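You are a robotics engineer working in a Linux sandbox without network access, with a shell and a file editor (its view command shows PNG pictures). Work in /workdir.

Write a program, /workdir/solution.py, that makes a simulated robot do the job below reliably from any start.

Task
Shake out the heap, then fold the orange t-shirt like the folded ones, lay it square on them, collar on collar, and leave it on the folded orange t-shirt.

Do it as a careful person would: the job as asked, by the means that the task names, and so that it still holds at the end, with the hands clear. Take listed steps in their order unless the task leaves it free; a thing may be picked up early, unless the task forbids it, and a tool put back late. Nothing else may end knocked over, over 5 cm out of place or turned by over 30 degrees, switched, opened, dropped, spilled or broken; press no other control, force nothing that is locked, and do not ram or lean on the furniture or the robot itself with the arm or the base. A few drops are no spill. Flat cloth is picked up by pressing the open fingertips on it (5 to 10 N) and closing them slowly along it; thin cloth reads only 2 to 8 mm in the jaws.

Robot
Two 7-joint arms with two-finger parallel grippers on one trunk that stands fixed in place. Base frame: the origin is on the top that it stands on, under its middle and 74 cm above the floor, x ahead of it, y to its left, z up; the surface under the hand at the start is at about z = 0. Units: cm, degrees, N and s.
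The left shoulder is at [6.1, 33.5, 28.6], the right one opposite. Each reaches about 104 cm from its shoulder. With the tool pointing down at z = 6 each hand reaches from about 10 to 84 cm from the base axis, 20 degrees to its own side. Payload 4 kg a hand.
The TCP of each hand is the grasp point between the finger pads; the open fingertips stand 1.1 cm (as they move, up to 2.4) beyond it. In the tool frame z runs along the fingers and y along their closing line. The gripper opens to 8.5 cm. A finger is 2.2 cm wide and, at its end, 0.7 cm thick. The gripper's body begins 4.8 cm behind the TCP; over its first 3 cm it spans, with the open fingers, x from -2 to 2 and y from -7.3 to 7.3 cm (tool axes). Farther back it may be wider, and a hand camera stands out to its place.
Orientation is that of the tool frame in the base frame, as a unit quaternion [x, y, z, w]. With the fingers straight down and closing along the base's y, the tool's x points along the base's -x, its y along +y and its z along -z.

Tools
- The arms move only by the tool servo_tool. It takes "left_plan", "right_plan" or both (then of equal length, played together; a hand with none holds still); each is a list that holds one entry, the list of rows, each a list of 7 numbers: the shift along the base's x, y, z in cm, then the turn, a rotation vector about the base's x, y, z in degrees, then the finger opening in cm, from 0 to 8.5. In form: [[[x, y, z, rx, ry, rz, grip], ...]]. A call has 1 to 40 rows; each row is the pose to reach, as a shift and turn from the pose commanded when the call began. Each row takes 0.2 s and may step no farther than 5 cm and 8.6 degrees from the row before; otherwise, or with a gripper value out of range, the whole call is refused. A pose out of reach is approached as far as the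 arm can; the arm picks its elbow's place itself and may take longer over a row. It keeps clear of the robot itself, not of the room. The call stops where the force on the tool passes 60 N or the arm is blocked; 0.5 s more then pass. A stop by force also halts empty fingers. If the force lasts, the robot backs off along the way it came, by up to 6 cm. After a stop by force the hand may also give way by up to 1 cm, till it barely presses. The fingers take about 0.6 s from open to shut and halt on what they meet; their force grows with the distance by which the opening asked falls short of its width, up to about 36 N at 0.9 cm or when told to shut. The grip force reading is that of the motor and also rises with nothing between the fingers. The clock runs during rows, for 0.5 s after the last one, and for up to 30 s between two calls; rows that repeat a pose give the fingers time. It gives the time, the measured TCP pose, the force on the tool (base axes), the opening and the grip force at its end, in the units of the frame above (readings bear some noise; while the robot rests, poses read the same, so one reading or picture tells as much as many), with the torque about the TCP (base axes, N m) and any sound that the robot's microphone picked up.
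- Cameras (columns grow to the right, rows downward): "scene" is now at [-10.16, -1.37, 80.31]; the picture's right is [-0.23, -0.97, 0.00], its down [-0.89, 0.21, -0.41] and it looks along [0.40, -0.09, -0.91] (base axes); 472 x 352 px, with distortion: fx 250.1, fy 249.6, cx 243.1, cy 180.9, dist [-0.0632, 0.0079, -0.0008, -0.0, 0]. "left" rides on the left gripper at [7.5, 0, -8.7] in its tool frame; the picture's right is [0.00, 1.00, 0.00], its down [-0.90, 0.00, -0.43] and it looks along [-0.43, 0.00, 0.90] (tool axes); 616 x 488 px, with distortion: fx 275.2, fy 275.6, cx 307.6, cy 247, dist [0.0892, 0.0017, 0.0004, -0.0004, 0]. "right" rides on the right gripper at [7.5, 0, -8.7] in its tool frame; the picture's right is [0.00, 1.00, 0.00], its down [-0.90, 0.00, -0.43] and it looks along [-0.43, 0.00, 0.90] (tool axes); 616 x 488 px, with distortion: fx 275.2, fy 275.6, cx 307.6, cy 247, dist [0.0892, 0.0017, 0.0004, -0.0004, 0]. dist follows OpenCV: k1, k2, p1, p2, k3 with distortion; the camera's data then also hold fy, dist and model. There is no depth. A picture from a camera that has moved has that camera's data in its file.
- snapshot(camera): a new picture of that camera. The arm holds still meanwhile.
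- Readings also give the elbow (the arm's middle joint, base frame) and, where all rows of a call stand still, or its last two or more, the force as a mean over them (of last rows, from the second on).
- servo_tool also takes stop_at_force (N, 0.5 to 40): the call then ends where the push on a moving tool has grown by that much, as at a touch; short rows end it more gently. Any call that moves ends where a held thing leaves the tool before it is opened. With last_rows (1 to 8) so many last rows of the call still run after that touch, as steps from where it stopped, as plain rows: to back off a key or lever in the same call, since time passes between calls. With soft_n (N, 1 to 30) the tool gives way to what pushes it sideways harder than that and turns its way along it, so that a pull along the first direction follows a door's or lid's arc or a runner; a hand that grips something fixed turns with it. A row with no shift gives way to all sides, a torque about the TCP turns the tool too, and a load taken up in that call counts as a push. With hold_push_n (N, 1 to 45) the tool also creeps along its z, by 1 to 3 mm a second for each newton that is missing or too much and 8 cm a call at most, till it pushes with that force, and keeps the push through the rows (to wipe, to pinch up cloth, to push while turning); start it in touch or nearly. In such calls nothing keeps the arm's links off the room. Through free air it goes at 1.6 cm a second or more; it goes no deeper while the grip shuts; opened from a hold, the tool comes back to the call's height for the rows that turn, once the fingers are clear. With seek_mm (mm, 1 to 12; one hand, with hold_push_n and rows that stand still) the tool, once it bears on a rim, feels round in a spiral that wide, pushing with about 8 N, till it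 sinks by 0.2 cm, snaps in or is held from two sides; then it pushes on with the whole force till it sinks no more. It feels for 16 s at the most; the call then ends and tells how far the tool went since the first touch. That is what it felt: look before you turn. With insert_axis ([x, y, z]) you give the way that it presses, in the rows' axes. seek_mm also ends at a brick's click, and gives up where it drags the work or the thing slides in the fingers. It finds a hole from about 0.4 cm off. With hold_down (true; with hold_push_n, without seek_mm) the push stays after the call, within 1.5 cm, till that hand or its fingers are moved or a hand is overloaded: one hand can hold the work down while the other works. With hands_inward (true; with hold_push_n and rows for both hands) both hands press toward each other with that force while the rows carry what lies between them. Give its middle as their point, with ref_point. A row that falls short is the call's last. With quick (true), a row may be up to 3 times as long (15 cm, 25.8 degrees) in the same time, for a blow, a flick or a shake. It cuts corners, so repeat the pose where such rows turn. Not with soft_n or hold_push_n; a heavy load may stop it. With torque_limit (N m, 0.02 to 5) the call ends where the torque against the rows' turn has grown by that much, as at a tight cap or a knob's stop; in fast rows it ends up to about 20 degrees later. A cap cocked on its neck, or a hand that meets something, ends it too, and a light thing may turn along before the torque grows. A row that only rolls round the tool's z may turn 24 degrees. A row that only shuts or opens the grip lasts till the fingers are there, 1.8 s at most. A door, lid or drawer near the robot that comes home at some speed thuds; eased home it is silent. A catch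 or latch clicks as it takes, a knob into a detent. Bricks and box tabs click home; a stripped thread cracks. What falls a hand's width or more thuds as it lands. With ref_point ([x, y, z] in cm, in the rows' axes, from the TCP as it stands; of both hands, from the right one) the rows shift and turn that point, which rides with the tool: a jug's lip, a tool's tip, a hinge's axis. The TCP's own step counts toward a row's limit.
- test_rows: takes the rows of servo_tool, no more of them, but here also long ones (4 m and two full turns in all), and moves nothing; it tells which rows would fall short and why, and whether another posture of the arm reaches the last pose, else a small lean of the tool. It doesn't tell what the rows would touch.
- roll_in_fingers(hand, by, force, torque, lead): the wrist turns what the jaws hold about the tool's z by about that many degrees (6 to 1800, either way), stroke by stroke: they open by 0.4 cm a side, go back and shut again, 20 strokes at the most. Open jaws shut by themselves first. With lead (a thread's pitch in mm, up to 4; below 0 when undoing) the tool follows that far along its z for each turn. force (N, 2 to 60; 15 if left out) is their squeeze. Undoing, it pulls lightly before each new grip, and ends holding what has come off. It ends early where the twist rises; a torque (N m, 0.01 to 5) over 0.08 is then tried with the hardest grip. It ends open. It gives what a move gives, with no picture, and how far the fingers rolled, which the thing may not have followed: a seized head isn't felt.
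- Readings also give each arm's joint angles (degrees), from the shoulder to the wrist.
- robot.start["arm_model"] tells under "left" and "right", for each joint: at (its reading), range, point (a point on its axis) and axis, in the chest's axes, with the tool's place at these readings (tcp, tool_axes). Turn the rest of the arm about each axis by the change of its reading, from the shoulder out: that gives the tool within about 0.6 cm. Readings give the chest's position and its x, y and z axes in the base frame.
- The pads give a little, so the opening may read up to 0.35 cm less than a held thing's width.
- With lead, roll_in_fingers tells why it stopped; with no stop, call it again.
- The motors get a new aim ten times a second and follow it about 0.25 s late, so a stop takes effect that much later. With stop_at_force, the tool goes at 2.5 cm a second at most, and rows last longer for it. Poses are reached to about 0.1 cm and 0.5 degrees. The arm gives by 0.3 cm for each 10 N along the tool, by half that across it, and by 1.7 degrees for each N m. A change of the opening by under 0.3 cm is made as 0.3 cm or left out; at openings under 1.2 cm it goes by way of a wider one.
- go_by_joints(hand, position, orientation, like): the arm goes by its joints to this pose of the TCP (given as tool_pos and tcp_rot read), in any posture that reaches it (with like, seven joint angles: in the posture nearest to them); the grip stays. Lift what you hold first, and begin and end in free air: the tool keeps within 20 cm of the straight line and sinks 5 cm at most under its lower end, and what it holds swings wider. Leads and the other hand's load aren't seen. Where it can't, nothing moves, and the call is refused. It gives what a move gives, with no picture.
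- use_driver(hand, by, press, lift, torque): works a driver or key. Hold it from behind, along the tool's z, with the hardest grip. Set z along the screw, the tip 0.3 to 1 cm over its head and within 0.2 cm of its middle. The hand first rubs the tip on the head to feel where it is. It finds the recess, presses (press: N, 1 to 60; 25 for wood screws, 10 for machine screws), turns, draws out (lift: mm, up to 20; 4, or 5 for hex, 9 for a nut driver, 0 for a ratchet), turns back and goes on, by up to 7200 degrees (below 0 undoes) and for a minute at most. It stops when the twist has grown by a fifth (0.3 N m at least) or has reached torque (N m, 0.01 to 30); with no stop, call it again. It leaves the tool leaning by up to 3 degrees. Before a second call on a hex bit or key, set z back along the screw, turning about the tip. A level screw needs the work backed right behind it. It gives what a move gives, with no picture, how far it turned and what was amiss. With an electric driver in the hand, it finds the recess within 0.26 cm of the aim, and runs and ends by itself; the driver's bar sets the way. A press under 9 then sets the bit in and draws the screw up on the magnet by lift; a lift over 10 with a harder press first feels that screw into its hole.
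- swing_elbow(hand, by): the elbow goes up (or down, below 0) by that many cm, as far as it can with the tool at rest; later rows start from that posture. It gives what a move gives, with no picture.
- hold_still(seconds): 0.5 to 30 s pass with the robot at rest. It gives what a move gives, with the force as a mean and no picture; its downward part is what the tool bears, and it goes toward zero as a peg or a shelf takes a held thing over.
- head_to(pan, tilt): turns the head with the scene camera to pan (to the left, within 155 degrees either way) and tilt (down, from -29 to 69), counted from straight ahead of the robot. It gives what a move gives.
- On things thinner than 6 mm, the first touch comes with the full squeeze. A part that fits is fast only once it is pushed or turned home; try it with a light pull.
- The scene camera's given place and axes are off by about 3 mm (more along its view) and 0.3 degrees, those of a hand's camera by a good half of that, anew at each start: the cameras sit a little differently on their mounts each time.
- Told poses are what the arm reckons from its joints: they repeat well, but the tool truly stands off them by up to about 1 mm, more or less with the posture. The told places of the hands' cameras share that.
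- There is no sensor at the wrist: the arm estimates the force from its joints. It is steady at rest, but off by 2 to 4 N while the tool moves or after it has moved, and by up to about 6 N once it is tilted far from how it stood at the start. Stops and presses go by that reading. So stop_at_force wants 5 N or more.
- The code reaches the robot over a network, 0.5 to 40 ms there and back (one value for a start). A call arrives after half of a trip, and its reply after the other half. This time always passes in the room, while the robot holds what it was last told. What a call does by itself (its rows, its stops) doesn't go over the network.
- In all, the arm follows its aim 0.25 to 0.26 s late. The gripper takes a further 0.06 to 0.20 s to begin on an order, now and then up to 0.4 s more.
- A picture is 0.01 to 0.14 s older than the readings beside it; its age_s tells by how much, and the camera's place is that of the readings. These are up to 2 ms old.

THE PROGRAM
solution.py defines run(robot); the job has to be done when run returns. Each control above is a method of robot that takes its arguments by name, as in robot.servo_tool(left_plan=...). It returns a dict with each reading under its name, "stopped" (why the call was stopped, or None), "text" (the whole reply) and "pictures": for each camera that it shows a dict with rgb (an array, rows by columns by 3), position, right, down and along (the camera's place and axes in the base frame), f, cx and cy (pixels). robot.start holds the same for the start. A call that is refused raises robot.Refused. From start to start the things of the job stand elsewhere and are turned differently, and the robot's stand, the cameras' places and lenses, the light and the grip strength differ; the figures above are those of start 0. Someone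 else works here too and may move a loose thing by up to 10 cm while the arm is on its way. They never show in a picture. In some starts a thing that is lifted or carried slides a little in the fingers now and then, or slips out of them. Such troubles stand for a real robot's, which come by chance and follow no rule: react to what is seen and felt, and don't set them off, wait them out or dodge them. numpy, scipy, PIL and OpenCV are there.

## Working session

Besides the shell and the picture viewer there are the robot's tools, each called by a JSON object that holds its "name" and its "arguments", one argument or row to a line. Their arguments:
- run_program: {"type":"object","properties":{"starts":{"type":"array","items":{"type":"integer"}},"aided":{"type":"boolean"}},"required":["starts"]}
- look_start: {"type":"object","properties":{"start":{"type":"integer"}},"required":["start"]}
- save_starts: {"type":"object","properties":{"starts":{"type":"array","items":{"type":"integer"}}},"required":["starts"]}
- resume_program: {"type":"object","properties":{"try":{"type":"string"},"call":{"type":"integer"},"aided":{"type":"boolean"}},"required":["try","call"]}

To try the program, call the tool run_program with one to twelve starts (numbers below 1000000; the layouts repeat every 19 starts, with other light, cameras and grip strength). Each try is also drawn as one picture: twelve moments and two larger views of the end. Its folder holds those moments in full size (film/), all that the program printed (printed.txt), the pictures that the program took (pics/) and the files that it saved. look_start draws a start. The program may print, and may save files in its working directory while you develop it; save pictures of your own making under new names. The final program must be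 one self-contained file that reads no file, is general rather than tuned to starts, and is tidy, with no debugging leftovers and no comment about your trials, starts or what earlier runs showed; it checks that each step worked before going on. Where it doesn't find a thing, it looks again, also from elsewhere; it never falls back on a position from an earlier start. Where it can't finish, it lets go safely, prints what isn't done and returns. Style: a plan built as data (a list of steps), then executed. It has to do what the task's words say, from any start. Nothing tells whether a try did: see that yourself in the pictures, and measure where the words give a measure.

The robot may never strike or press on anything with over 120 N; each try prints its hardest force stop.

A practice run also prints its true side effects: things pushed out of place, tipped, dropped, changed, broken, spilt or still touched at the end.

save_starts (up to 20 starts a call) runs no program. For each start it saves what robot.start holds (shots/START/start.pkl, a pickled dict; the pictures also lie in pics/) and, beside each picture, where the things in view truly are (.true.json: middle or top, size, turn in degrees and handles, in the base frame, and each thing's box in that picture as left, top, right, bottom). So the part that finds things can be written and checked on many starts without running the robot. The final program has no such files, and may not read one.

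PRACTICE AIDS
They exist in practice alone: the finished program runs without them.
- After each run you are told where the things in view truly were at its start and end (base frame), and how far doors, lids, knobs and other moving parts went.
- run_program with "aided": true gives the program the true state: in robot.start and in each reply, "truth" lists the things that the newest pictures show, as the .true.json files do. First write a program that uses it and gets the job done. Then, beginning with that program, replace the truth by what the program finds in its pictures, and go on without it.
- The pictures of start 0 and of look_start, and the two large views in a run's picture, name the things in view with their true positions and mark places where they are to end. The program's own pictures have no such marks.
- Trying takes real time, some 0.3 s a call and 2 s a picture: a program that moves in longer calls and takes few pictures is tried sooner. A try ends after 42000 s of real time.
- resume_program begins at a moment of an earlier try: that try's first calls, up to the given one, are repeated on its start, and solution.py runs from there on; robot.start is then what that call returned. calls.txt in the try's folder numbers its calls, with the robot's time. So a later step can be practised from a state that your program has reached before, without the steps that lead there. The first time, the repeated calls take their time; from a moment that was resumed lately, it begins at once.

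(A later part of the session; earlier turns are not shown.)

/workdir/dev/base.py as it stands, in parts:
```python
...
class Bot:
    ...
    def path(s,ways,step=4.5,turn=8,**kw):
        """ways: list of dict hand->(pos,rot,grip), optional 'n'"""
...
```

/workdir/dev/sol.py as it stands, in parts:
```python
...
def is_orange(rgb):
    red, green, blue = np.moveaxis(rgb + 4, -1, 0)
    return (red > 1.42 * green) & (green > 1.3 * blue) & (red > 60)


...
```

View /workdir/runs/034_start43/film.png

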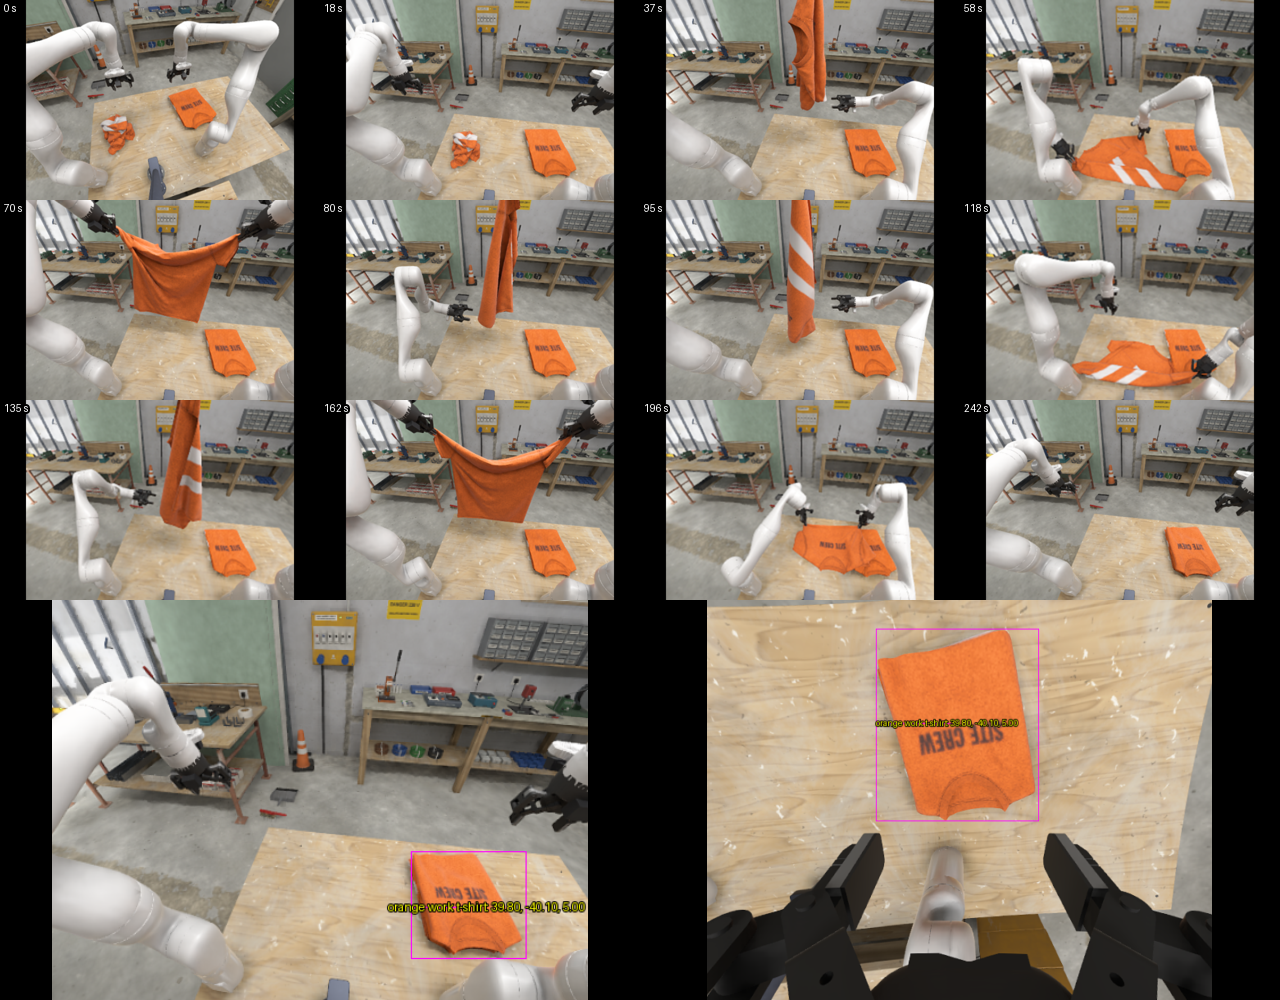

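```bash
cd /workdir; cat dev/meas.py | head -40; python3 - <<'P'
import cv2,glob,numpy as np,sys
sys.path.insert(0,'/workdir/dev')
from sol import is_orange
ims=[]
for r in sorted(glob.glob('/workdir/runs/034_*')):
    im=cv2.imread(sorted(glob.glob(r+'/film/11*'))[0])
    m=is_orange(im[...,::-1].astype(np.float32)).astype(np.uint8)
    n,l,st,c=cv2.connectedComponentsWithStats(m)
    k=1+st[1:,4].argmax();x,y=c[k]
    cr=cv2.getRectSubPix(im,(150,130),(x,y));cr=cv2.resize(cr,None,fx=2.6,fy=2.6,interpolation=cv2.INTER_CUBIC)
    cv2.putText(cr,r[-2:],(4,18),0,.6,(255,0,0),2);ims.append(cr)
cv2.imwrite('/workdir/pics/b.png',np.vstack([np.hstack(ims[:5]),np.hstack(ims[5:])]))
P
```

```text
"""python3 dev/meas.py RUN... : top views of the pile before and after, in the pile's frame, with the extents"""
import sys,glob,re,json;sys.path.insert(0,'/workdir/dev')
import cam,sol,mont,numpy as np,cv2
S=9
def truth(k):
    tr=[]
    for c in('scene','left','right'):tr+=json.load(open(f'/workdir/shots/{k%19}/pics/000_{c}.true.json'))['things']
    return [t for t in tr if t['name'].startswith('folded') and t['centre'][2]>2][0]
def view(f,fr,z):
    p=cam.load(f);a=np.arange(24,-24,-1/S);b=np.arange(21,-21,-1/S);B,A=np.meshgrid(b,a)
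    return sol.colours(p,fr[0]+A[...,None]*fr[1]+B[...,None]*fr[2]+[0,0,z])
def box(im,a0,a1,b0,b1,col):cv2.rectangle(im,(int((21-b1)*S),int((24-a1)*S)),(int((21-b0)*S),int((24-a0)*S)),col,1)
def extent(rgb):
    r,g,b=np.moveaxis(rgb,-1,0);m=sol.is_orange(rgb);wood=np.median((r/(b+1))[~m&(r>90)]);white=(r/(b+1)<1+(wood-1)*.35)&(r>110)
    m=cv2.morphologyEx((m|white&(cv2.dilate(m.astype(np.uint8),np.ones((3*S,3*S)))>0)).astype(np.uint8),cv2.MORPH_OPEN,np.ones((7,7)))
    n,l=cv2.connectedComponents(m);m=l==np.bincount(l[l>0]).argmax();i,j=np.where(m);a,b=24-i/S,21-j/S
    far=[a[abs(b-k)<1].max(initial=-99) for k in(11,0,-11)];lf=[b[abs(a-k)<1].max(initial=-99) for k in(-10,2,14)];rt=[b[abs(a-k)<1].min(initial=99) for k in(-10,2,14)]
    return m,f'along {a.min():.1f}..{a.max():.1f} across {b.min():.1f}..{b.max():.1f} | far {np.round(far,1)} left {np.round(lf,1)} right {np.round(rt,1)}'
ims=[]
for run in sys.argv[1:]:
    k=int(run.split('start')[1]);t=truth(k);y=np.radians(t['yaw']-90);fr=(np.r_[t['centre'][:2],0],np.array([np.cos(y),np.sin(y),0]),np.array([-np.sin(y),np.cos(y),0]))
    fs=[f for f in sorted(glob.glob(f'/workdir/runs/{run}/pics/*.png')) if 'scene' not in f and '/000_' not in f]
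    im=view(fs[-1],fr,4.7);m,txt=extent(im);print(run,txt);im=im.astype(np.uint8)[...,::-1].copy()
    if len(sys.argv)<4:
        b=view(fs[0],fr,3.3);print('  before',extent(b)[1]);b=b.astype(np.uint8)[...,::-1].copy();box(b,-18.6,18.6,-14.3,14.3,(255,0,0));ims.append(b)
    box(im,-18.6,18.6,-14.3,14.3,(255,0,0));box(im,-21.1,21.1,-16.8,16.8,(0,0,0));cv2.putText(im,run,(3,12),0,.45,(0,0,0),1);ims.append(im)
mont.mont(ims,min(4,len(ims)),42*S,48*S)
print(t)
```

View /workdir/pics/b.png

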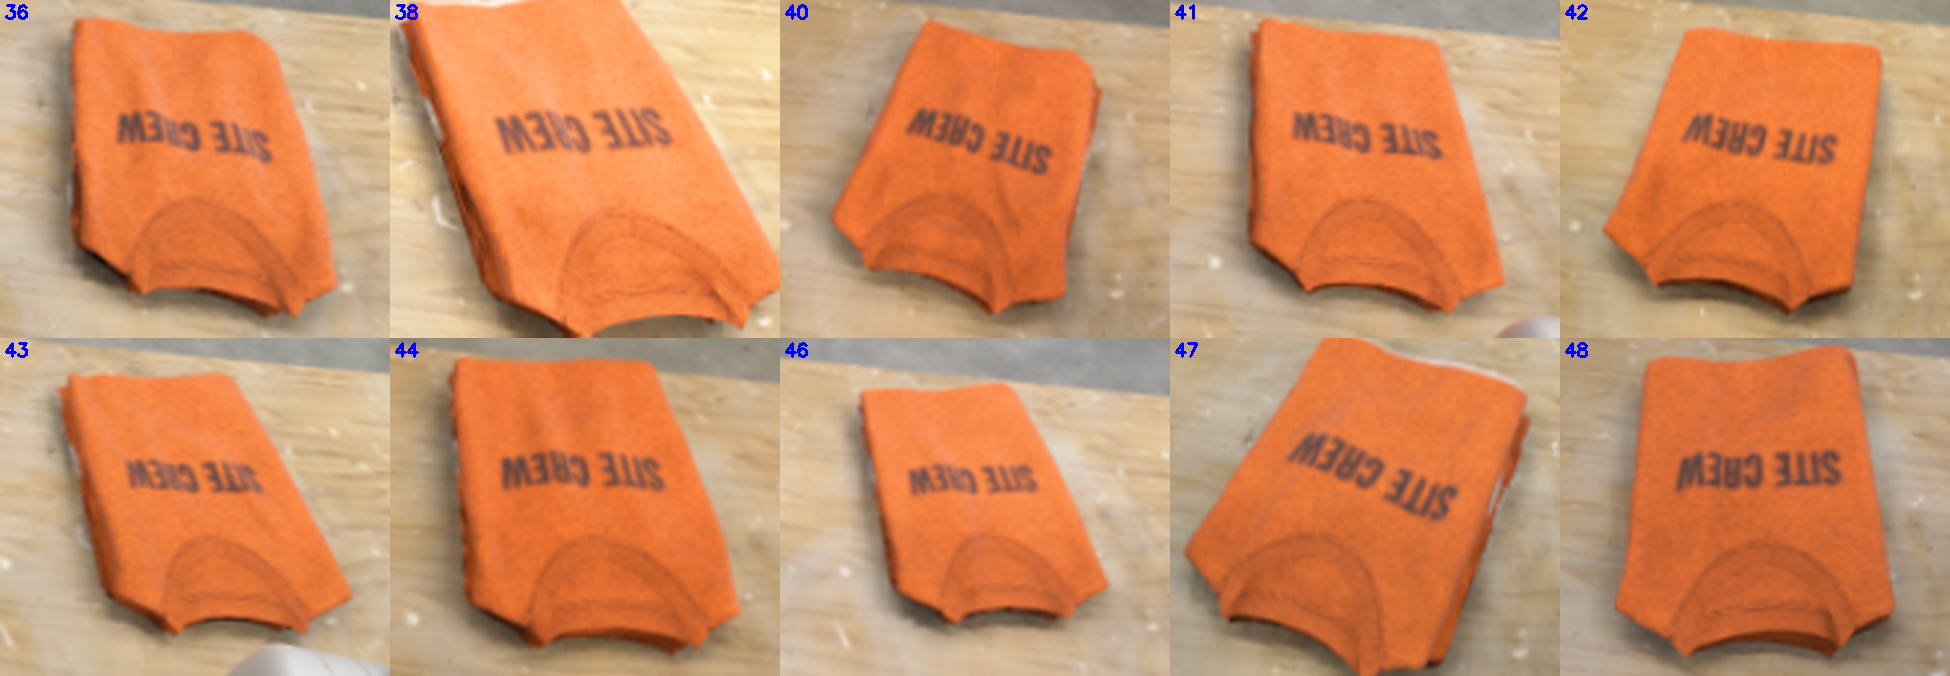

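```bash
cd /workdir; python3 dev/meas.py $(cd runs; ls -d 034_*) 2>&1 | tail -12; cmp solution.py runs/034_start36/solution.py && echo same; python3 -m pyflakes solution.py 2>&1 | head; grep -n "open(\|load\|#D\|import " solution.py
```

```text
034_start36 along -18.7..18.0 across -13.8..14.6 | far [17.4 17.2 17.8] left [14.4 14.6 14.6] right [-13.4 -13.8 -13.3]
034_start38 along -18.7..18.3 across -14.0..14.1 | far [18.2 17.4 18. ] left [14.1 13.7 13.7] right [-13.8 -14.  -13.7]
034_start40 along -18.7..17.9 across -14.6..13.4 | far [17.8 17.3 17.9] left [13.4 13.2 13. ] right [-14.1 -14.1 -14. ]
034_start41 along -18.0..18.6 across -14.4..13.8 | far [18.6 18.1 18.2] left [13.7 13.6 13.6] right [-14.4 -14.1 -13.8]
034_start42 along -18.4..18.0 across -14.7..15.0 | far [17.8 17.7 18. ] left [14.4 14.1 13.9] right [-13.9 -14.4 -14.7]
034_start43 along -18.3..18.4 across -15.6..13.3 | far [18.4 17.8 18.1] left [13.2 13.1 13.1] right [-15.6 -15.2 -14.6]
034_start44 along -18.0..18.2 across -13.9..14.2 | far [18.  18.1 17.6] left [13.9 14.1 14.2] right [-13.6 -13.6 -13.2]
034_start46 along -18.4..19.0 across -13.9..14.3 | far [18.7 18.3 19. ] left [14.1 14.2 14.1] right [-13.8 -13.9 -13.8]
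034_start47 along -19.0..18.0 across -14.2..14.2 | far [18.  17.2 17.3] left [13.9 13.4 13.2] right [-13.9 -13.8 -14.1]
034_start48 along -18.3..18.3 across -14.0..14.3 | far [17.9 17.4 18.3] left [14.  13.8 13.6] right [-13.7 -13.7 -14. ]
{'name': 'folded orange t-shirt', 'centre': [40.8, 4.4, 2.9], 'size': [28.6, 37.2, 2.0], 'yaw': 98.0, 'tilt': 0, 'foot_top_z': [2.0, 3.9], 'box': [263, 159, 344, 244]}
same
python3.13: No module named pyflakes
7:from collections import namedtuple
9:import cv2
10:import numpy as np
11:from scipy.spatial.transform import Rotation
903:    def lay_open(self):
```

View /workdir/pics/a.png

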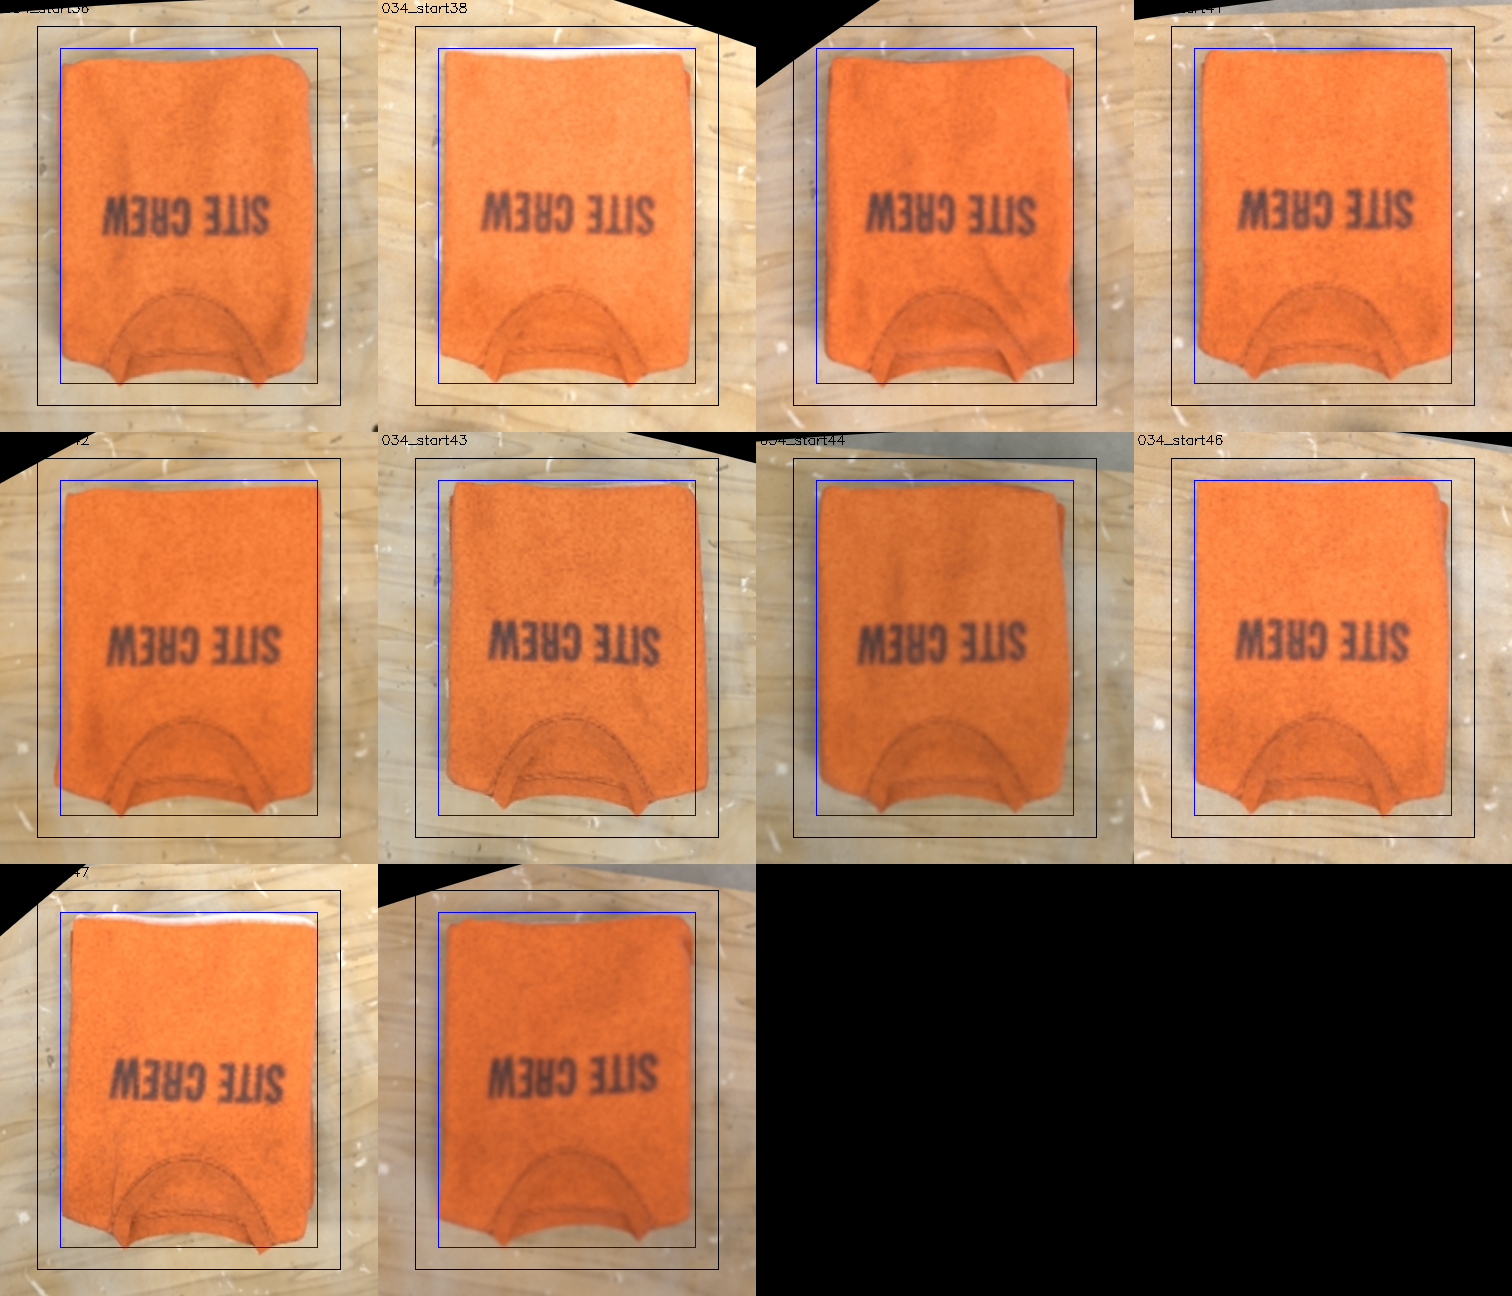

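```bash
cd /workdir; python3 -c "print(sorted(s%19 for s in [36,38,40,41,42,43,44,46,47,48,50,52,53,56,58,64,68,70,73]))"
```

```text
[0, 1, 2, 3, 4, 5, 6, 7, 8, 9, 10, 11, 12, 13, 14, 15, 16, 17, 18]
```

{"name": "run_program", "arguments": {
  "starts": [50,52,53,56,58,64,68,70,73]
}}

```text
start 50: the program ran to its end; ended at 156 s after 64 calls; force stops 0; side effects: none; picture: runs/035_start50/film.png
truly, at the start (base frame, cm): pile top [46.7, -33.1, 3.5], turned 89.0 degrees; orange work t-shirt middle [28.1, 30.0, 4.4], its own corners (two of the hem, then the upper outer ends) [[28.6, 39.4, 0.4], [29.9, 28.7, 0.2], [16.5, 39.7, 1.2], [35.0, 36.0, 0.1]], the middle of its top edge [23.5, 19.5, 0.4], 12% lying open; folded orange t-shirt middle [47.0, -33.2, 2.9], turned 90.0 degrees; folded orange t-shirt middle [46.5, -33.5, 0.9], turned 88.0 degrees
truly, at the end (base frame, cm): pile top [46.7, -33.1, 3.5], turned 89.0 degrees; orange work t-shirt middle [48.5, -33.4, 5.2], its own corners (two of the hem, then the upper outer ends) [[34.6, -35.7, 4.1], [34.4, -29.5, 4.1], [43.9, -39.6, 5.3], [44.2, -27.4, 4.0]], the middle of its top edge [30.5, -33.7, 4.1], 27% lying open
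0 s, jaws at 8.51 and 8.51 cm: free the hands
14 s, jaws at 8.51 and 8.51 cm: find the pile
17 s, jaws at 8.51 and 8.51 cm: take the shirt by its edge
27 s, jaws at 0.33 and 8.51 cm: take it by both sleeves
66 s, jaws at 0.30 and 0.30 cm: shake it out
70 s, jaws at 0.30 and 0.30 cm: lay it open
75 s, jaws at 0.30 and 0.30 cm: take it by its middle
98 s, jaws at 0.41 and 0.81 cm: lay it down doubled
106 s, jaws at 0.37 and 0.33 cm: take it along one side
136 s, jaws at 0.67 and 0.63 cm: fold it onto the pile
151 s, jaws at 4.00 and 4.03 cm: check it
the shirt lies folded on the pile

start 52: the program ran to its end; ended at 158 s after 66 calls; force stops 0; side effects: none; picture: runs/035_start52/film.png
truly, at the start (base frame, cm): pile top [46.3, -34.3, 3.5], turned 97.0 degrees; orange work t-shirt middle [28.1, 29.9, 4.4], its own corners (two of the hem, then the upper outer ends) [[26.7, 39.2, 0.4], [30.1, 28.9, 0.2], [14.8, 37.1, 1.2], [33.7, 37.1, 0.1]], the middle of its top edge [25.6, 18.6, 0.4], 12% lying open; folded orange t-shirt middle [46.7, -34.4, 2.9], turned 99.0 degrees; folded orange t-shirt middle [46.4, -35.7, 0.9], turned 96.0 degrees
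truly, at the end (base frame, cm): pile top [46.3, -34.3, 3.5], turned 97.0 degrees; orange work t-shirt middle [48.8, -34.8, 5.0], its own corners (two of the hem, then the upper outer ends) [[34.9, -40.3, 4.1], [38.1, -32.2, 4.7], [44.8, -42.5, 4.9], [43.0, -29.9, 4.0]], the middle of its top edge [30.3, -37.4, 4.1], 29% lying open
0 s, jaws at 8.50 and 8.50 cm: free the hands
14 s, jaws at 8.50 and 8.50 cm: find the pile
17 s, jaws at 8.50 and 8.50 cm: take the shirt by its edge
30 s, jaws at 0.39 and 8.50 cm: take it by both sleeves
69 s, jaws at 0.35 and 0.39 cm: shake it out
73 s, jaws at 0.35 and 0.39 cm: lay it open
77 s, jaws at 0.35 and 0.35 cm: take it by its middle
100 s, jaws at 0.35 and 0.74 cm: lay it down doubled
108 s, jaws at 0.35 and 0.35 cm: take it along one side
138 s, jaws at 0.86 and 0.66 cm: fold it onto the pile
152 s, jaws at 4.02 and 4.02 cm: check it
the shirt lies folded on the pile

start 53: the program ran to its end; ended at 161 s after 66 calls; force stops 0; side effects: none; picture: runs/035_start53/film.png
truly, at the start (base frame, cm): pile top [48.0, -28.0, 3.5], turned 84.0 degrees; orange work t-shirt middle [37.5, 26.6, 4.4], its own corners (two of the hem, then the upper outer ends) [[37.4, 36.0, 0.4], [39.3, 25.4, 0.2], [25.2, 35.5, 1.2], [44.0, 33.0, 0.1]], the middle of its top edge [33.6, 15.8, 0.4], 12% lying open; folded orange t-shirt middle [48.3, -28.1, 2.9], turned 85.0 degrees; folded orange t-shirt middle [47.9, -27.8, 0.9], turned 82.0 degrees
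truly, at the end (base frame, cm): pile top [48.0, -28.0, 3.5], turned 84.0 degrees; orange work t-shirt middle [49.8, -28.6, 5.0], its own corners (two of the hem, then the upper outer ends) [[33.6, -30.8, 4.1], [36.2, -21.1, 4.1], [45.8, -34.1, 4.9], [44.1, -22.9, 4.0]], the middle of its top edge [32.0, -26.4, 4.1], 28% lying open
0 s, jaws at 8.50 and 8.50 cm: free the hands
15 s, jaws at 8.50 and 8.50 cm: find the pile
18 s, jaws at 8.50 and 8.50 cm: take the shirt by its edge
31 s, jaws at 0.74 and 8.50 cm: take it by both sleeves
75 s, jaws at 0.35 and 0.35 cm: shake it out
79 s, jaws at 0.35 and 0.35 cm: lay it open
84 s, jaws at 0.31 and 0.35 cm: take it by its middle
106 s, jaws at 0.47 and 0.35 cm: lay it down doubled
114 s, jaws at 0.47 and 0.35 cm: take it along one side
142 s, jaws at 0.70 and 0.70 cm: fold it onto the pile
155 s, jaws at 4.06 and 4.02 cm: check it
the shirt lies folded on the pile

start 56: the program ran to its end; ended at 151 s after 65 calls; force stops 0; side effects: none; picture: runs/035_start56/film.png
truly, at the start (base frame, cm): pile top [40.8, -26.7, 3.5], turned 86.0 degrees; orange work t-shirt middle [34.8, 36.9, 4.4], its own corners (two of the hem, then the upper outer ends) [[32.6, 46.1, 0.4], [36.9, 36.2, 0.2], [20.9, 43.0, 1.2], [39.7, 44.6, 0.1]], the middle of its top edge [33.3, 25.5, 0.4], 12% lying open; folded orange t-shirt middle [41.2, -26.8, 2.9], turned 87.0 degrees; folded orange t-shirt middle [40.7, -26.8, 0.9], turned 85.0 degrees
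truly, at the end (base frame, cm): pile top [40.8, -26.7, 3.5], turned 86.0 degrees; orange work t-shirt middle [42.4, -26.8, 5.0], its own corners (two of the hem, then the upper outer ends) [[26.1, -31.3, 4.1], [28.7, -22.3, 4.1], [37.7, -33.3, 5.0], [37.3, -20.8, 4.0]], the middle of its top edge [24.7, -25.7, 4.2], 28% lying open
0 s, jaws at 8.52 and 8.52 cm: free the hands
14 s, jaws at 8.52 and 8.52 cm: find the pile
16 s, jaws at 8.52 and 8.52 cm: take the shirt by its edge
30 s, jaws at 0.65 and 8.52 cm: take it by both sleeves
67 s, jaws at 0.27 and 0.36 cm: shake it out
71 s, jaws at 0.27 and 0.36 cm: lay it open
76 s, jaws at 0.27 and 0.36 cm: take it by its middle
101 s, jaws at 0.41 and 0.77 cm: lay it down doubled
108 s, jaws at 0.41 and 0.36 cm: take it along one side
133 s, jaws at 0.71 and 0.71 cm: fold it onto the pile
147 s, jaws at 3.96 and 4.05 cm: check it
the shirt lies folded on the pile

start 58: the program ran to its end; ended at 160 s after 63 calls; force stops 0; side effects: none; picture: runs/035_start58/film.png
truly, at the start (base frame, cm): pile top [46.5, 14.9, 3.5], turned 80.0 degrees; orange work t-shirt middle [36.5, 82.2, 4.4], its own corners (two of the hem, then the upper outer ends) [[37.0, 91.6, 0.4], [38.2, 80.9, 0.2], [24.9, 92.0, 1.2], [43.4, 88.1, 0.1]], the middle of its top edge [31.7, 71.7, 0.4], 12% lying open; folded orange t-shirt middle [46.8, 14.7, 2.9], turned 81.0 degrees; folded orange t-shirt middle [46.4, 14.5, 0.9], turned 78.0 degrees
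truly, at the end (base frame, cm): pile top [46.5, 14.9, 3.5], turned 80.0 degrees; orange work t-shirt middle [48.3, 14.6, 5.1], its own corners (two of the hem, then the upper outer ends) [[34.4, 15.9, 4.1], [35.3, 23.1, 4.1], [41.6, 9.9, 5.1], [45.5, 22.1, 4.0]], the middle of its top edge [30.5, 17.9, 4.1], 28% lying open; folded orange t-shirt middle [46.9, 14.7, 2.9], turned 81.0 degrees
0 s, jaws at 8.50 and 8.50 cm: free the hands
15 s, jaws at 8.50 and 8.50 cm: find the pile
19 s, jaws at 8.50 and 8.50 cm: take the shirt by its edge
33 s, jaws at 0.49 and 8.50 cm: take it by both sleeves
72 s, jaws at 0.38 and 0.24 cm: shake it out
76 s, jaws at 0.38 and 0.24 cm: lay it open
82 s, jaws at 0.38 and 0.24 cm: take it by its middle
100 s, jaws at 0.73 and 0.56 cm: lay it down doubled
110 s, jaws at 0.38 and 0.49 cm: take it along one side
138 s, jaws at 0.77 and 0.77 cm: fold it onto the pile
152 s, jaws at 4.03 and 3.99 cm: check it
the shirt lies folded on the pile

start 64: the program ran to its end; ended at 152 s after 63 calls; force stops 0; side effects: none; picture: runs/035_start64/film.png
truly, at the start (base frame, cm): pile top [43.4, 5.9, 3.5], turned 100.0 degrees; orange work t-shirt middle [27.8, 69.6, 4.4], its own corners (two of the hem, then the upper outer ends) [[25.8, 78.8, 0.4], [29.9, 68.8, 0.2], [14.0, 75.9, 1.2], [32.8, 77.2, 0.1]], the middle of its top edge [26.2, 58.2, 0.4], 12% lying open; folded orange t-shirt middle [43.8, 5.8, 2.9], turned 101.0 degrees; folded orange t-shirt middle [43.6, 4.7, 0.9], turned 99.0 degrees
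truly, at the end (base frame, cm): pile top [43.4, 5.9, 3.5], turned 100.0 degrees; orange work t-shirt middle [45.1, 5.4, 5.1], its own corners (two of the hem, then the upper outer ends) [[30.8, 0.4, 4.1], [30.4, 7.1, 4.1], [41.8, 0.3, 5.1], [41.2, 11.4, 4.0]], the middle of its top edge [28.0, 2.9, 4.1], 27% lying open
0 s, jaws at 8.51 and 8.51 cm: free the hands
16 s, jaws at 8.51 and 8.51 cm: find the pile
20 s, jaws at 8.51 and 8.51 cm: take the shirt by its edge
29 s, jaws at 0.36 and 8.51 cm: take it by both sleeves
64 s, jaws at 0.36 and 0.29 cm: shake it out
68 s, jaws at 0.36 and 0.29 cm: lay it open
74 s, jaws at 0.32 and 0.29 cm: take it by its middle
92 s, jaws at 0.51 and 0.36 cm: lay it down doubled
101 s, jaws at 0.47 and 0.36 cm: take it along one side
132 s, jaws at 0.80 and 0.72 cm: fold it onto the pile
146 s, jaws at 4.05 and 4.01 cm: check it
the shirt lies folded on the pile

start 68: the program ran to its end; ended at 145 s after 66 calls; force stops 0; side effects: none; picture: runs/035_start68/film.png
truly, at the start (base frame, cm): pile top [45.3, -27.8, 3.5], turned 77.0 degrees; orange work t-shirt middle [39.3, 31.9, 4.4], its own corners (two of the hem, then the upper outer ends) [[38.2, 41.3, 0.4], [41.3, 30.9, 0.2], [26.2, 39.5, 1.2], [45.1, 39.0, 0.1]], the middle of its top edge [36.6, 20.7, 0.4], 12% lying open; folded orange t-shirt middle [45.6, -28.0, 2.9], turned 78.0 degrees; folded orange t-shirt middle [45.2, -28.5, 0.9], turned 75.0 degrees
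truly, at the end (base frame, cm): pile top [45.3, -27.8, 3.5], turned 77.0 degrees; orange work t-shirt middle [46.5, -28.7, 5.1], its own corners (two of the hem, then the upper outer ends) [[32.2, -28.1, 4.1], [34.0, -20.9, 4.1], [40.6, -33.9, 4.9], [41.7, -21.6, 4.0]], the middle of its top edge [29.0, -24.5, 4.1], 28% lying open
0 s, jaws at 8.51 and 8.51 cm: free the hands
14 s, jaws at 8.51 and 8.51 cm: find the pile
17 s, jaws at 8.51 and 8.51 cm: take the shirt by its edge
30 s, jaws at 0.51 and 8.51 cm: take it by both sleeves
64 s, jaws at 0.40 and 0.29 cm: shake it out
67 s, jaws at 0.40 and 0.29 cm: lay it open
72 s, jaws at 0.40 and 0.29 cm: take it by its middle
91 s, jaws at 0.40 and 0.45 cm: lay it down doubled
99 s, jaws at 0.40 and 0.40 cm: take it along one side
126 s, jaws at 0.83 and 0.72 cm: fold it onto the pile
140 s, jaws at 4.00 and 4.00 cm: check it
the shirt lies folded on the pile

start 70: the program ran to its end; ended at 150 s after 62 calls; force stops 0; side effects: none; picture: runs/035_start70/film.png
truly, at the start (base frame, cm): pile top [43.8, -2.8, 3.5], turned 83.0 degrees; orange work t-shirt middle [27.7, 61.7, 4.4], its own corners (two of the hem, then the upper outer ends) [[29.3, 71.0, 0.4], [29.3, 60.2, 0.2], [17.3, 72.8, 1.2], [35.2, 66.8, 0.1]], the middle of its top edge [21.8, 51.9, 0.4], 12% lying open; folded orange t-shirt middle [44.1, -2.9, 2.9], turned 84.0 degrees; folded orange t-shirt middle [43.7, -2.8, 0.9], turned 81.0 degrees
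truly, at the end (base frame, cm): pile top [43.8, -2.8, 3.5], turned 83.0 degrees; orange work t-shirt middle [45.8, -2.8, 5.1], its own corners (two of the hem, then the upper outer ends) [[31.5, -1.9, 4.1], [32.0, 2.8, 4.1], [41.1, -8.5, 5.5], [42.2, 4.3, 4.0]], the middle of its top edge [27.6, -0.7, 4.2], 28% lying open
0 s, jaws at 8.53 and 8.53 cm: free the hands
15 s, jaws at 8.53 and 8.53 cm: find the pile
18 s, jaws at 8.53 and 8.53 cm: take the shirt by its edge
29 s, jaws at 0.40 and 8.53 cm: take it by both sleeves
67 s, jaws at 0.37 and 0.31 cm: shake it out
71 s, jaws at 0.37 and 0.31 cm: lay it open
78 s, jaws at 0.37 and 0.31 cm: take it by its middle
94 s, jaws at 0.43 and 0.37 cm: lay it down doubled
103 s, jaws at 0.37 and 0.37 cm: take it along one side
131 s, jaws at 0.78 and 0.87 cm: fold it onto the pile
144 s, jaws at 4.00 and 4.03 cm: check it
the shirt lies folded on the pile

start 73: the program ran to its end; ended at 151 s after 62 calls; force stops 0; side effects: none; picture: runs/035_start73/film.png
truly, at the start (base frame, cm): pile top [28.8, 1.1, 3.5], turned 99.0 degrees; orange work t-shirt middle [13.6, 60.9, 4.4], its own corners (two of the hem, then the upper outer ends) [[16.1, 70.0, 0.4], [15.0, 59.2, 0.2], [4.4, 72.9, 1.2], [21.6, 65.2, 0.1]], the middle of its top edge [6.7, 51.6, 0.4], 12% lying open; folded orange t-shirt middle [29.1, 1.0, 2.9], turned 100.0 degrees; folded orange t-shirt middle [28.9, -0.2, 0.9], turned 98.0 degrees
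truly, at the end (base frame, cm): pile top [28.8, 1.1, 3.5], turned 99.0 degrees; orange work t-shirt middle [31.1, 1.2, 5.2], its own corners (two of the hem, then the upper outer ends) [[18.7, -0.1, 4.1], [16.3, 2.8, 4.1], [27.2, -3.8, 5.7], [26.0, 5.9, 4.0]], the middle of its top edge [13.1, -3.0, 4.1], 28% lying open
0 s, jaws at 8.51 and 8.51 cm: free the hands
16 s, jaws at 8.51 and 8.51 cm: find the pile
20 s, jaws at 8.51 and 8.51 cm: take the shirt by its edge
35 s, jaws at 0.73 and 8.51 cm: take it by both sleeves
73 s, jaws at 0.45 and 0.31 cm: shake it out
77 s, jaws at 0.45 and 0.31 cm: lay it open
83 s, jaws at 0.45 and 0.31 cm: take it by its middle
101 s, jaws at 0.39 and 0.45 cm: lay it down doubled
110 s, jaws at 0.36 and 0.39 cm: take it along one side
132 s, jaws at 0.73 and 0.73 cm: fold it onto the pile
145 s, jaws at 4.00 and 4.00 cm: check it
the shirt lies folded on the pile
```

```bash
cd /workdir; for r in runs/035_*; do mkdir -p keep/$(basename $r); cp -r $r/pics keep/$(basename $r)/; done
python3 dev/chk.py $(cd runs; ls -d 035_*); python3 dev/meas.py $(cd runs; ls -d 035_*) | head -9
python3 - <<'P'
import cv2,glob,numpy as np,sys
sys.path.insert(0,'/workdir/dev')
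from sol import is_orange
ims=[]
for r in sorted(glob.glob('/workdir/runs/035_*')):
    im=cv2.imread(sorted(glob.glob(r+'/film/11*'))[0])
    m=is_orange(im[...,::-1].astype(np.float32)).astype(np.uint8)
    n,l,st,c=cv2.connectedComponentsWithStats(m)
    k=1+st[1:,4].argmax();x,y=c[k]
    cr=cv2.getRectSubPix(im,(170,160),(x,y));cr=cv2.resize(cr,None,fx=2.3,fy=2.3,interpolation=cv2.INTER_CUBIC)
    cv2.putText(cr,r[-2:],(4,18),0,.6,(255,0,0),2);ims.append(cr)
ims.append(ims[0]*0)
cv2.imwrite('/workdir/pics/b.png',np.vstack([np.hstack(ims[:5]),np.hstack(ims[5:])]))
P
cmp solution.py runs/035_start50/solution.py && echo same; grep -h "could not" runs/03[45]_*/printed.txt
```

```text
035/50 151s cr 0.0 ov 0.0 ap 0.0 [0. 0.]
035/52 152s cr 0.0 ov 0.0 ap 1.2 [-0.8  0.2]
035/53 155s cr 0.0 ov 0.0 ap 0.9 [-0.5 -0.2]
035/56 147s cr 0.0 ov 0.0 ap 0.7 [ 0.3 -0.2]
035/58 152s cr 0.0 ov 0.0 ap 0.6 [-0.2  0.5]
035/64 146s cr 0.0 ov 0.0 ap 0.8 [-0.8  0.2]
035/68 140s cr 0.0 ov 0.0 ap 0.6 [-0.5  0.2]
035/70 144s cr 0.0 ov 0.0 ap 0.3 [-0.3  0. ]
035/73 145s cr 0.0 ov 0.0 ap 0.8 [0. 0.]
035_start50 along -17.9..18.4 across -14.1..14.3 | far [18.4 18.  18.4] left [14.1 14.  13.7] right [-13.6 -14.1 -13.7]
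035_start52 along -18.3..18.3 across -15.7..13.2 | far [17.7 17.6 18.3] left [13.2 13.  12.9] right [-15.7 -15.7 -14.8]
035_start53 along -17.9..18.7 across -15.2..13.9 | far [18.7 18.3 18.6] left [13.7 13.4 13.9] right [-15.1 -14.9 -13.9]
035_start56 along -18.1..18.3 across -14.2..14.6 | far [18.  17.9 18.3] left [14.3 14.2 14.4] right [-14.1 -14.  -13.4]
035_start58 along -18.7..18.1 across -14.4..15.4 | far [17.9 17.7 18. ] left [15.  14.1 13.8] right [-13.4 -13.8 -14.3]
035_start64 along -17.8..18.1 across -15.3..13.9 | far [17.9 17.6 18.1] left [13.7 13.3 13.3] right [-14.  -14.7 -15.3]
035_start68 along -18.4..18.4 across -14.7..14.0 | far [18.  17.7 18.4] left [13.7 13.4 13.2] right [-14.3 -14.7 -13.9]
035_start70 along -17.9..18.6 across -13.6..14.8 | far [18.4 18.  18.4] left [14.7 14.3 14. ] right [-13.1 -13.3 -13.4]
035_start73 along -18.2..18.7 across -14.1..14.2 | far [17.9 17.9 18.7] left [13.8 14.1 14. ] right [-13.8 -14.  -13.7]
same
157 s, jaws at 8.53 and 8.53 cm: could not check it: the shirt sticks out over the pile
```

View /workdir/pics/a.png

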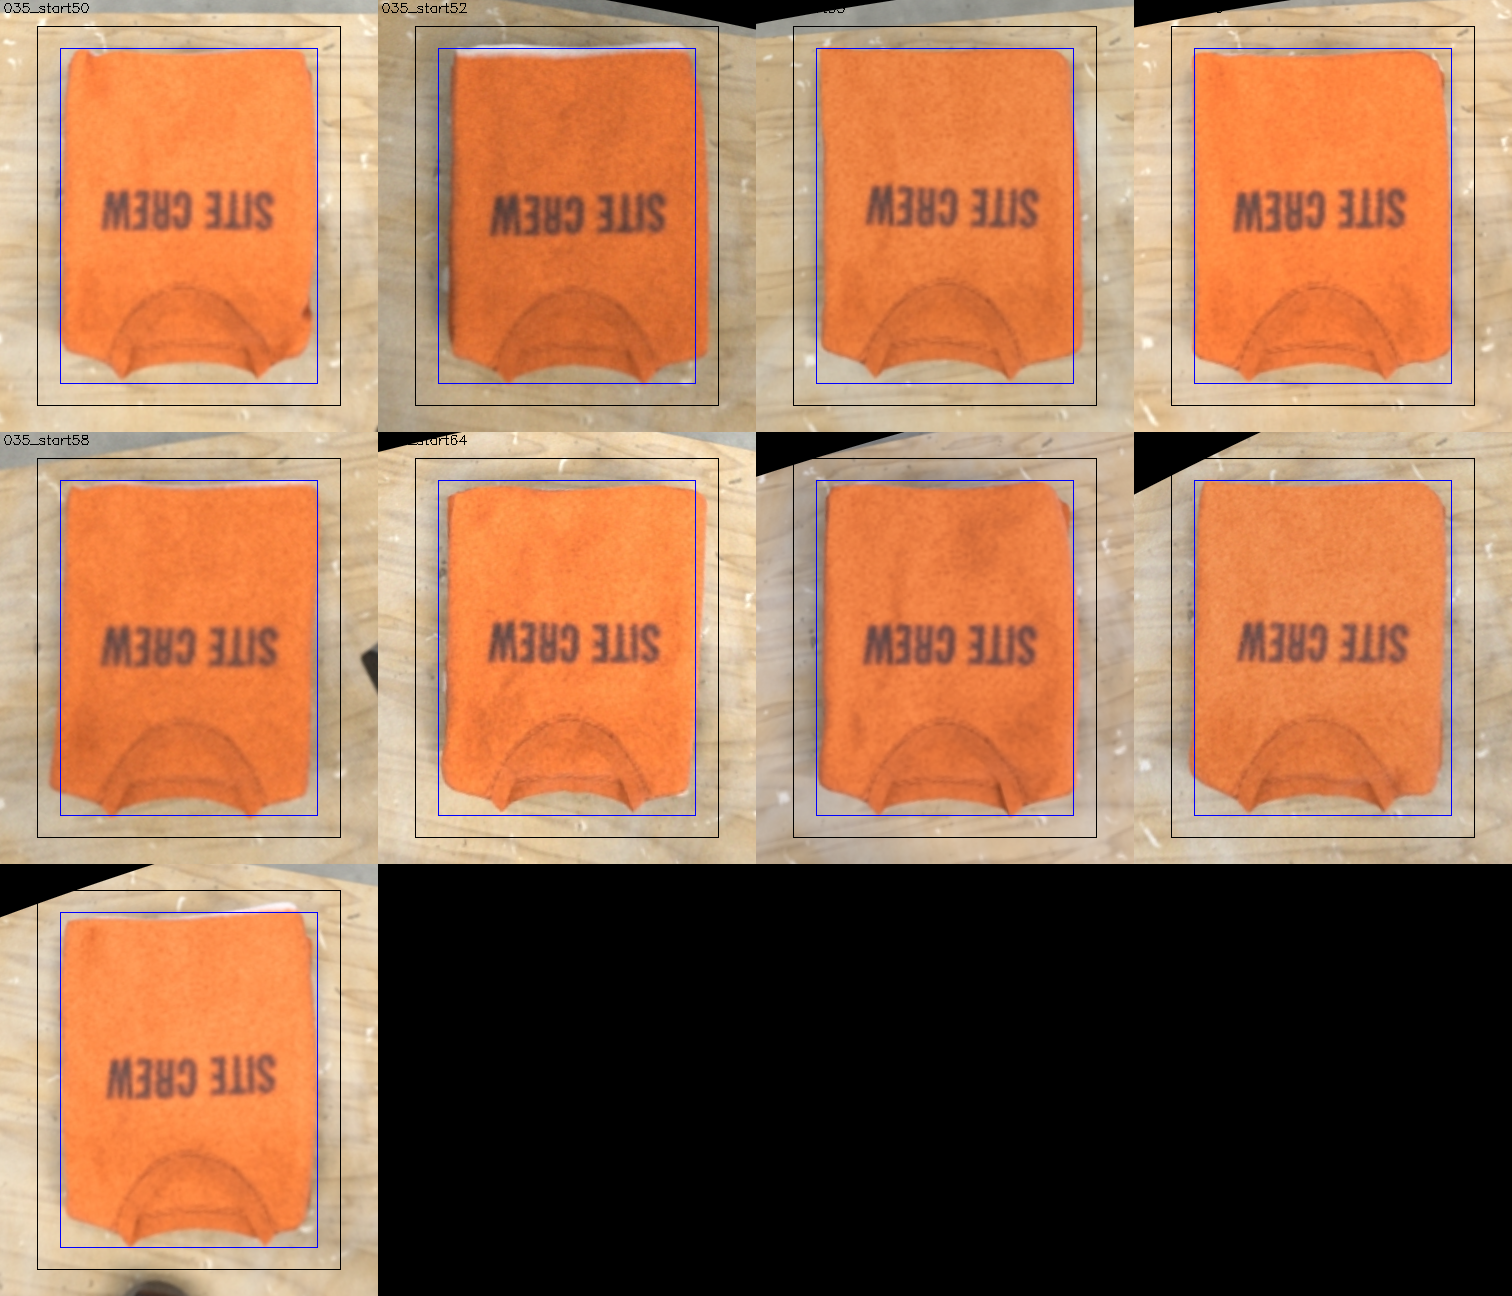

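View /workdir/pics/b.png

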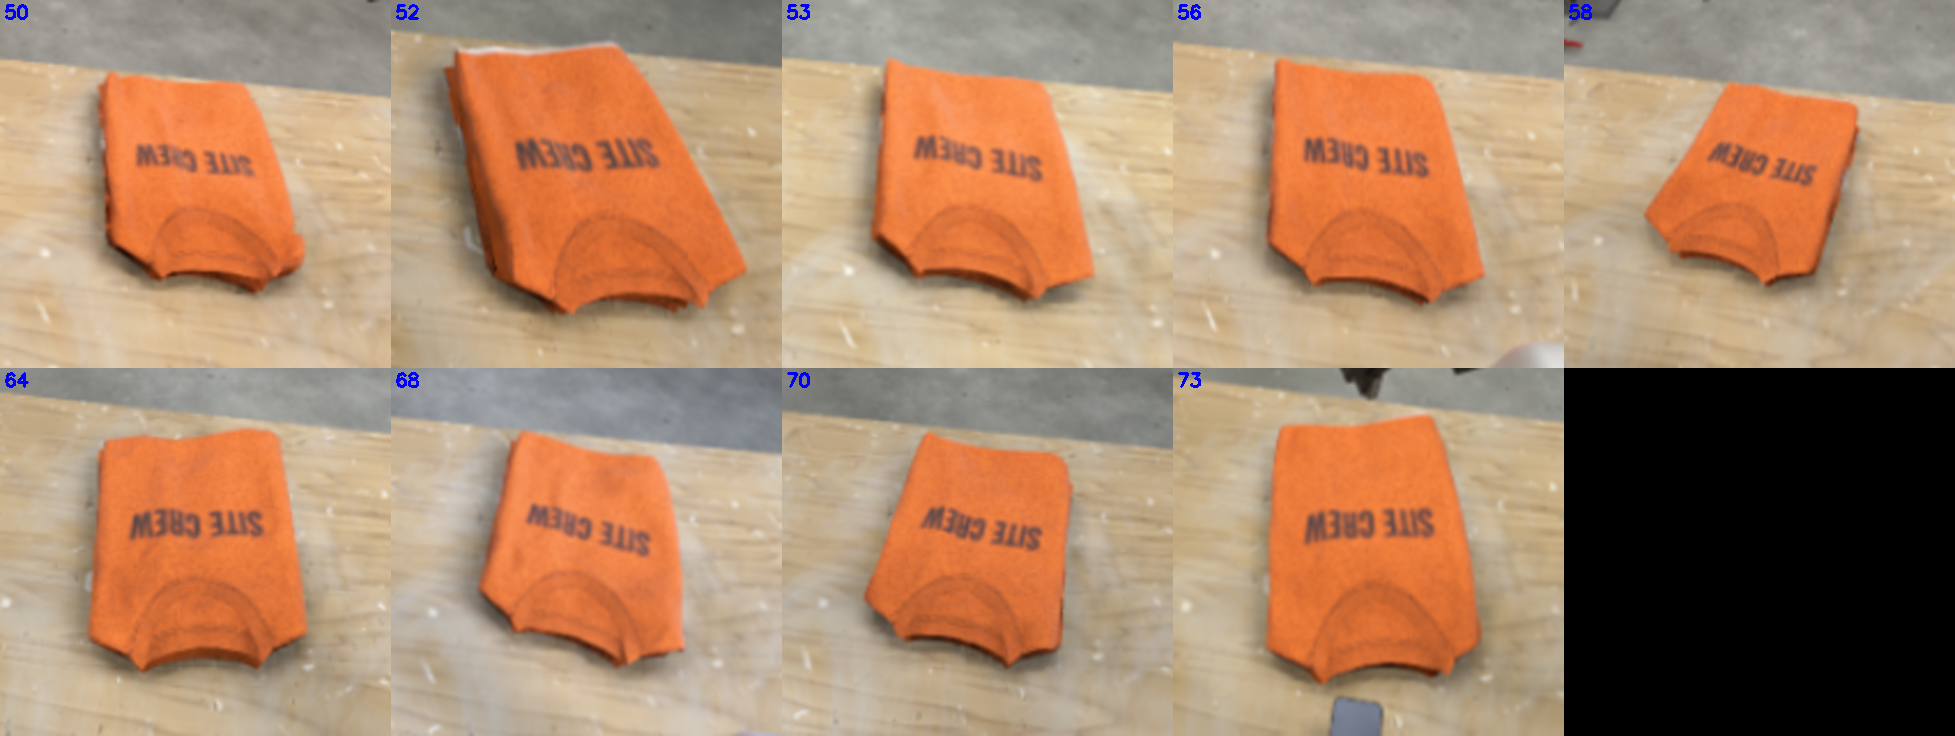

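```bash
cd /workdir; python3 - <<'P'
import cv2,glob,numpy as np,sys
sys.path.insert(0,'/workdir/dev')
from sol import is_orange
ims=[]
for r in ('035_start50','034_start40'):
    f=[f for f in sorted(glob.glob(f'/workdir/runs/{r}/pics/*right.png'))][-1]
    im=cv2.imread(f)
    m=is_orange(im[...,::-1].astype(np.float32)).astype(np.uint8)
    n,l,st,c=cv2.connectedComponentsWithStats(m)
    k=1+st[1:,4].argmax();x,y=c[k]
    ims.append(cv2.resize(cv2.getRectSubPix(im,(250,250),(x,y)),None,fx=3,fy=3,interpolation=cv2.INTER_CUBIC))
cv2.imwrite('/workdir/pics/b.png',np.hstack(ims))
P
cmp solution.py dev/old/final_034.py && echo unchanged
```

```text
unchanged
```

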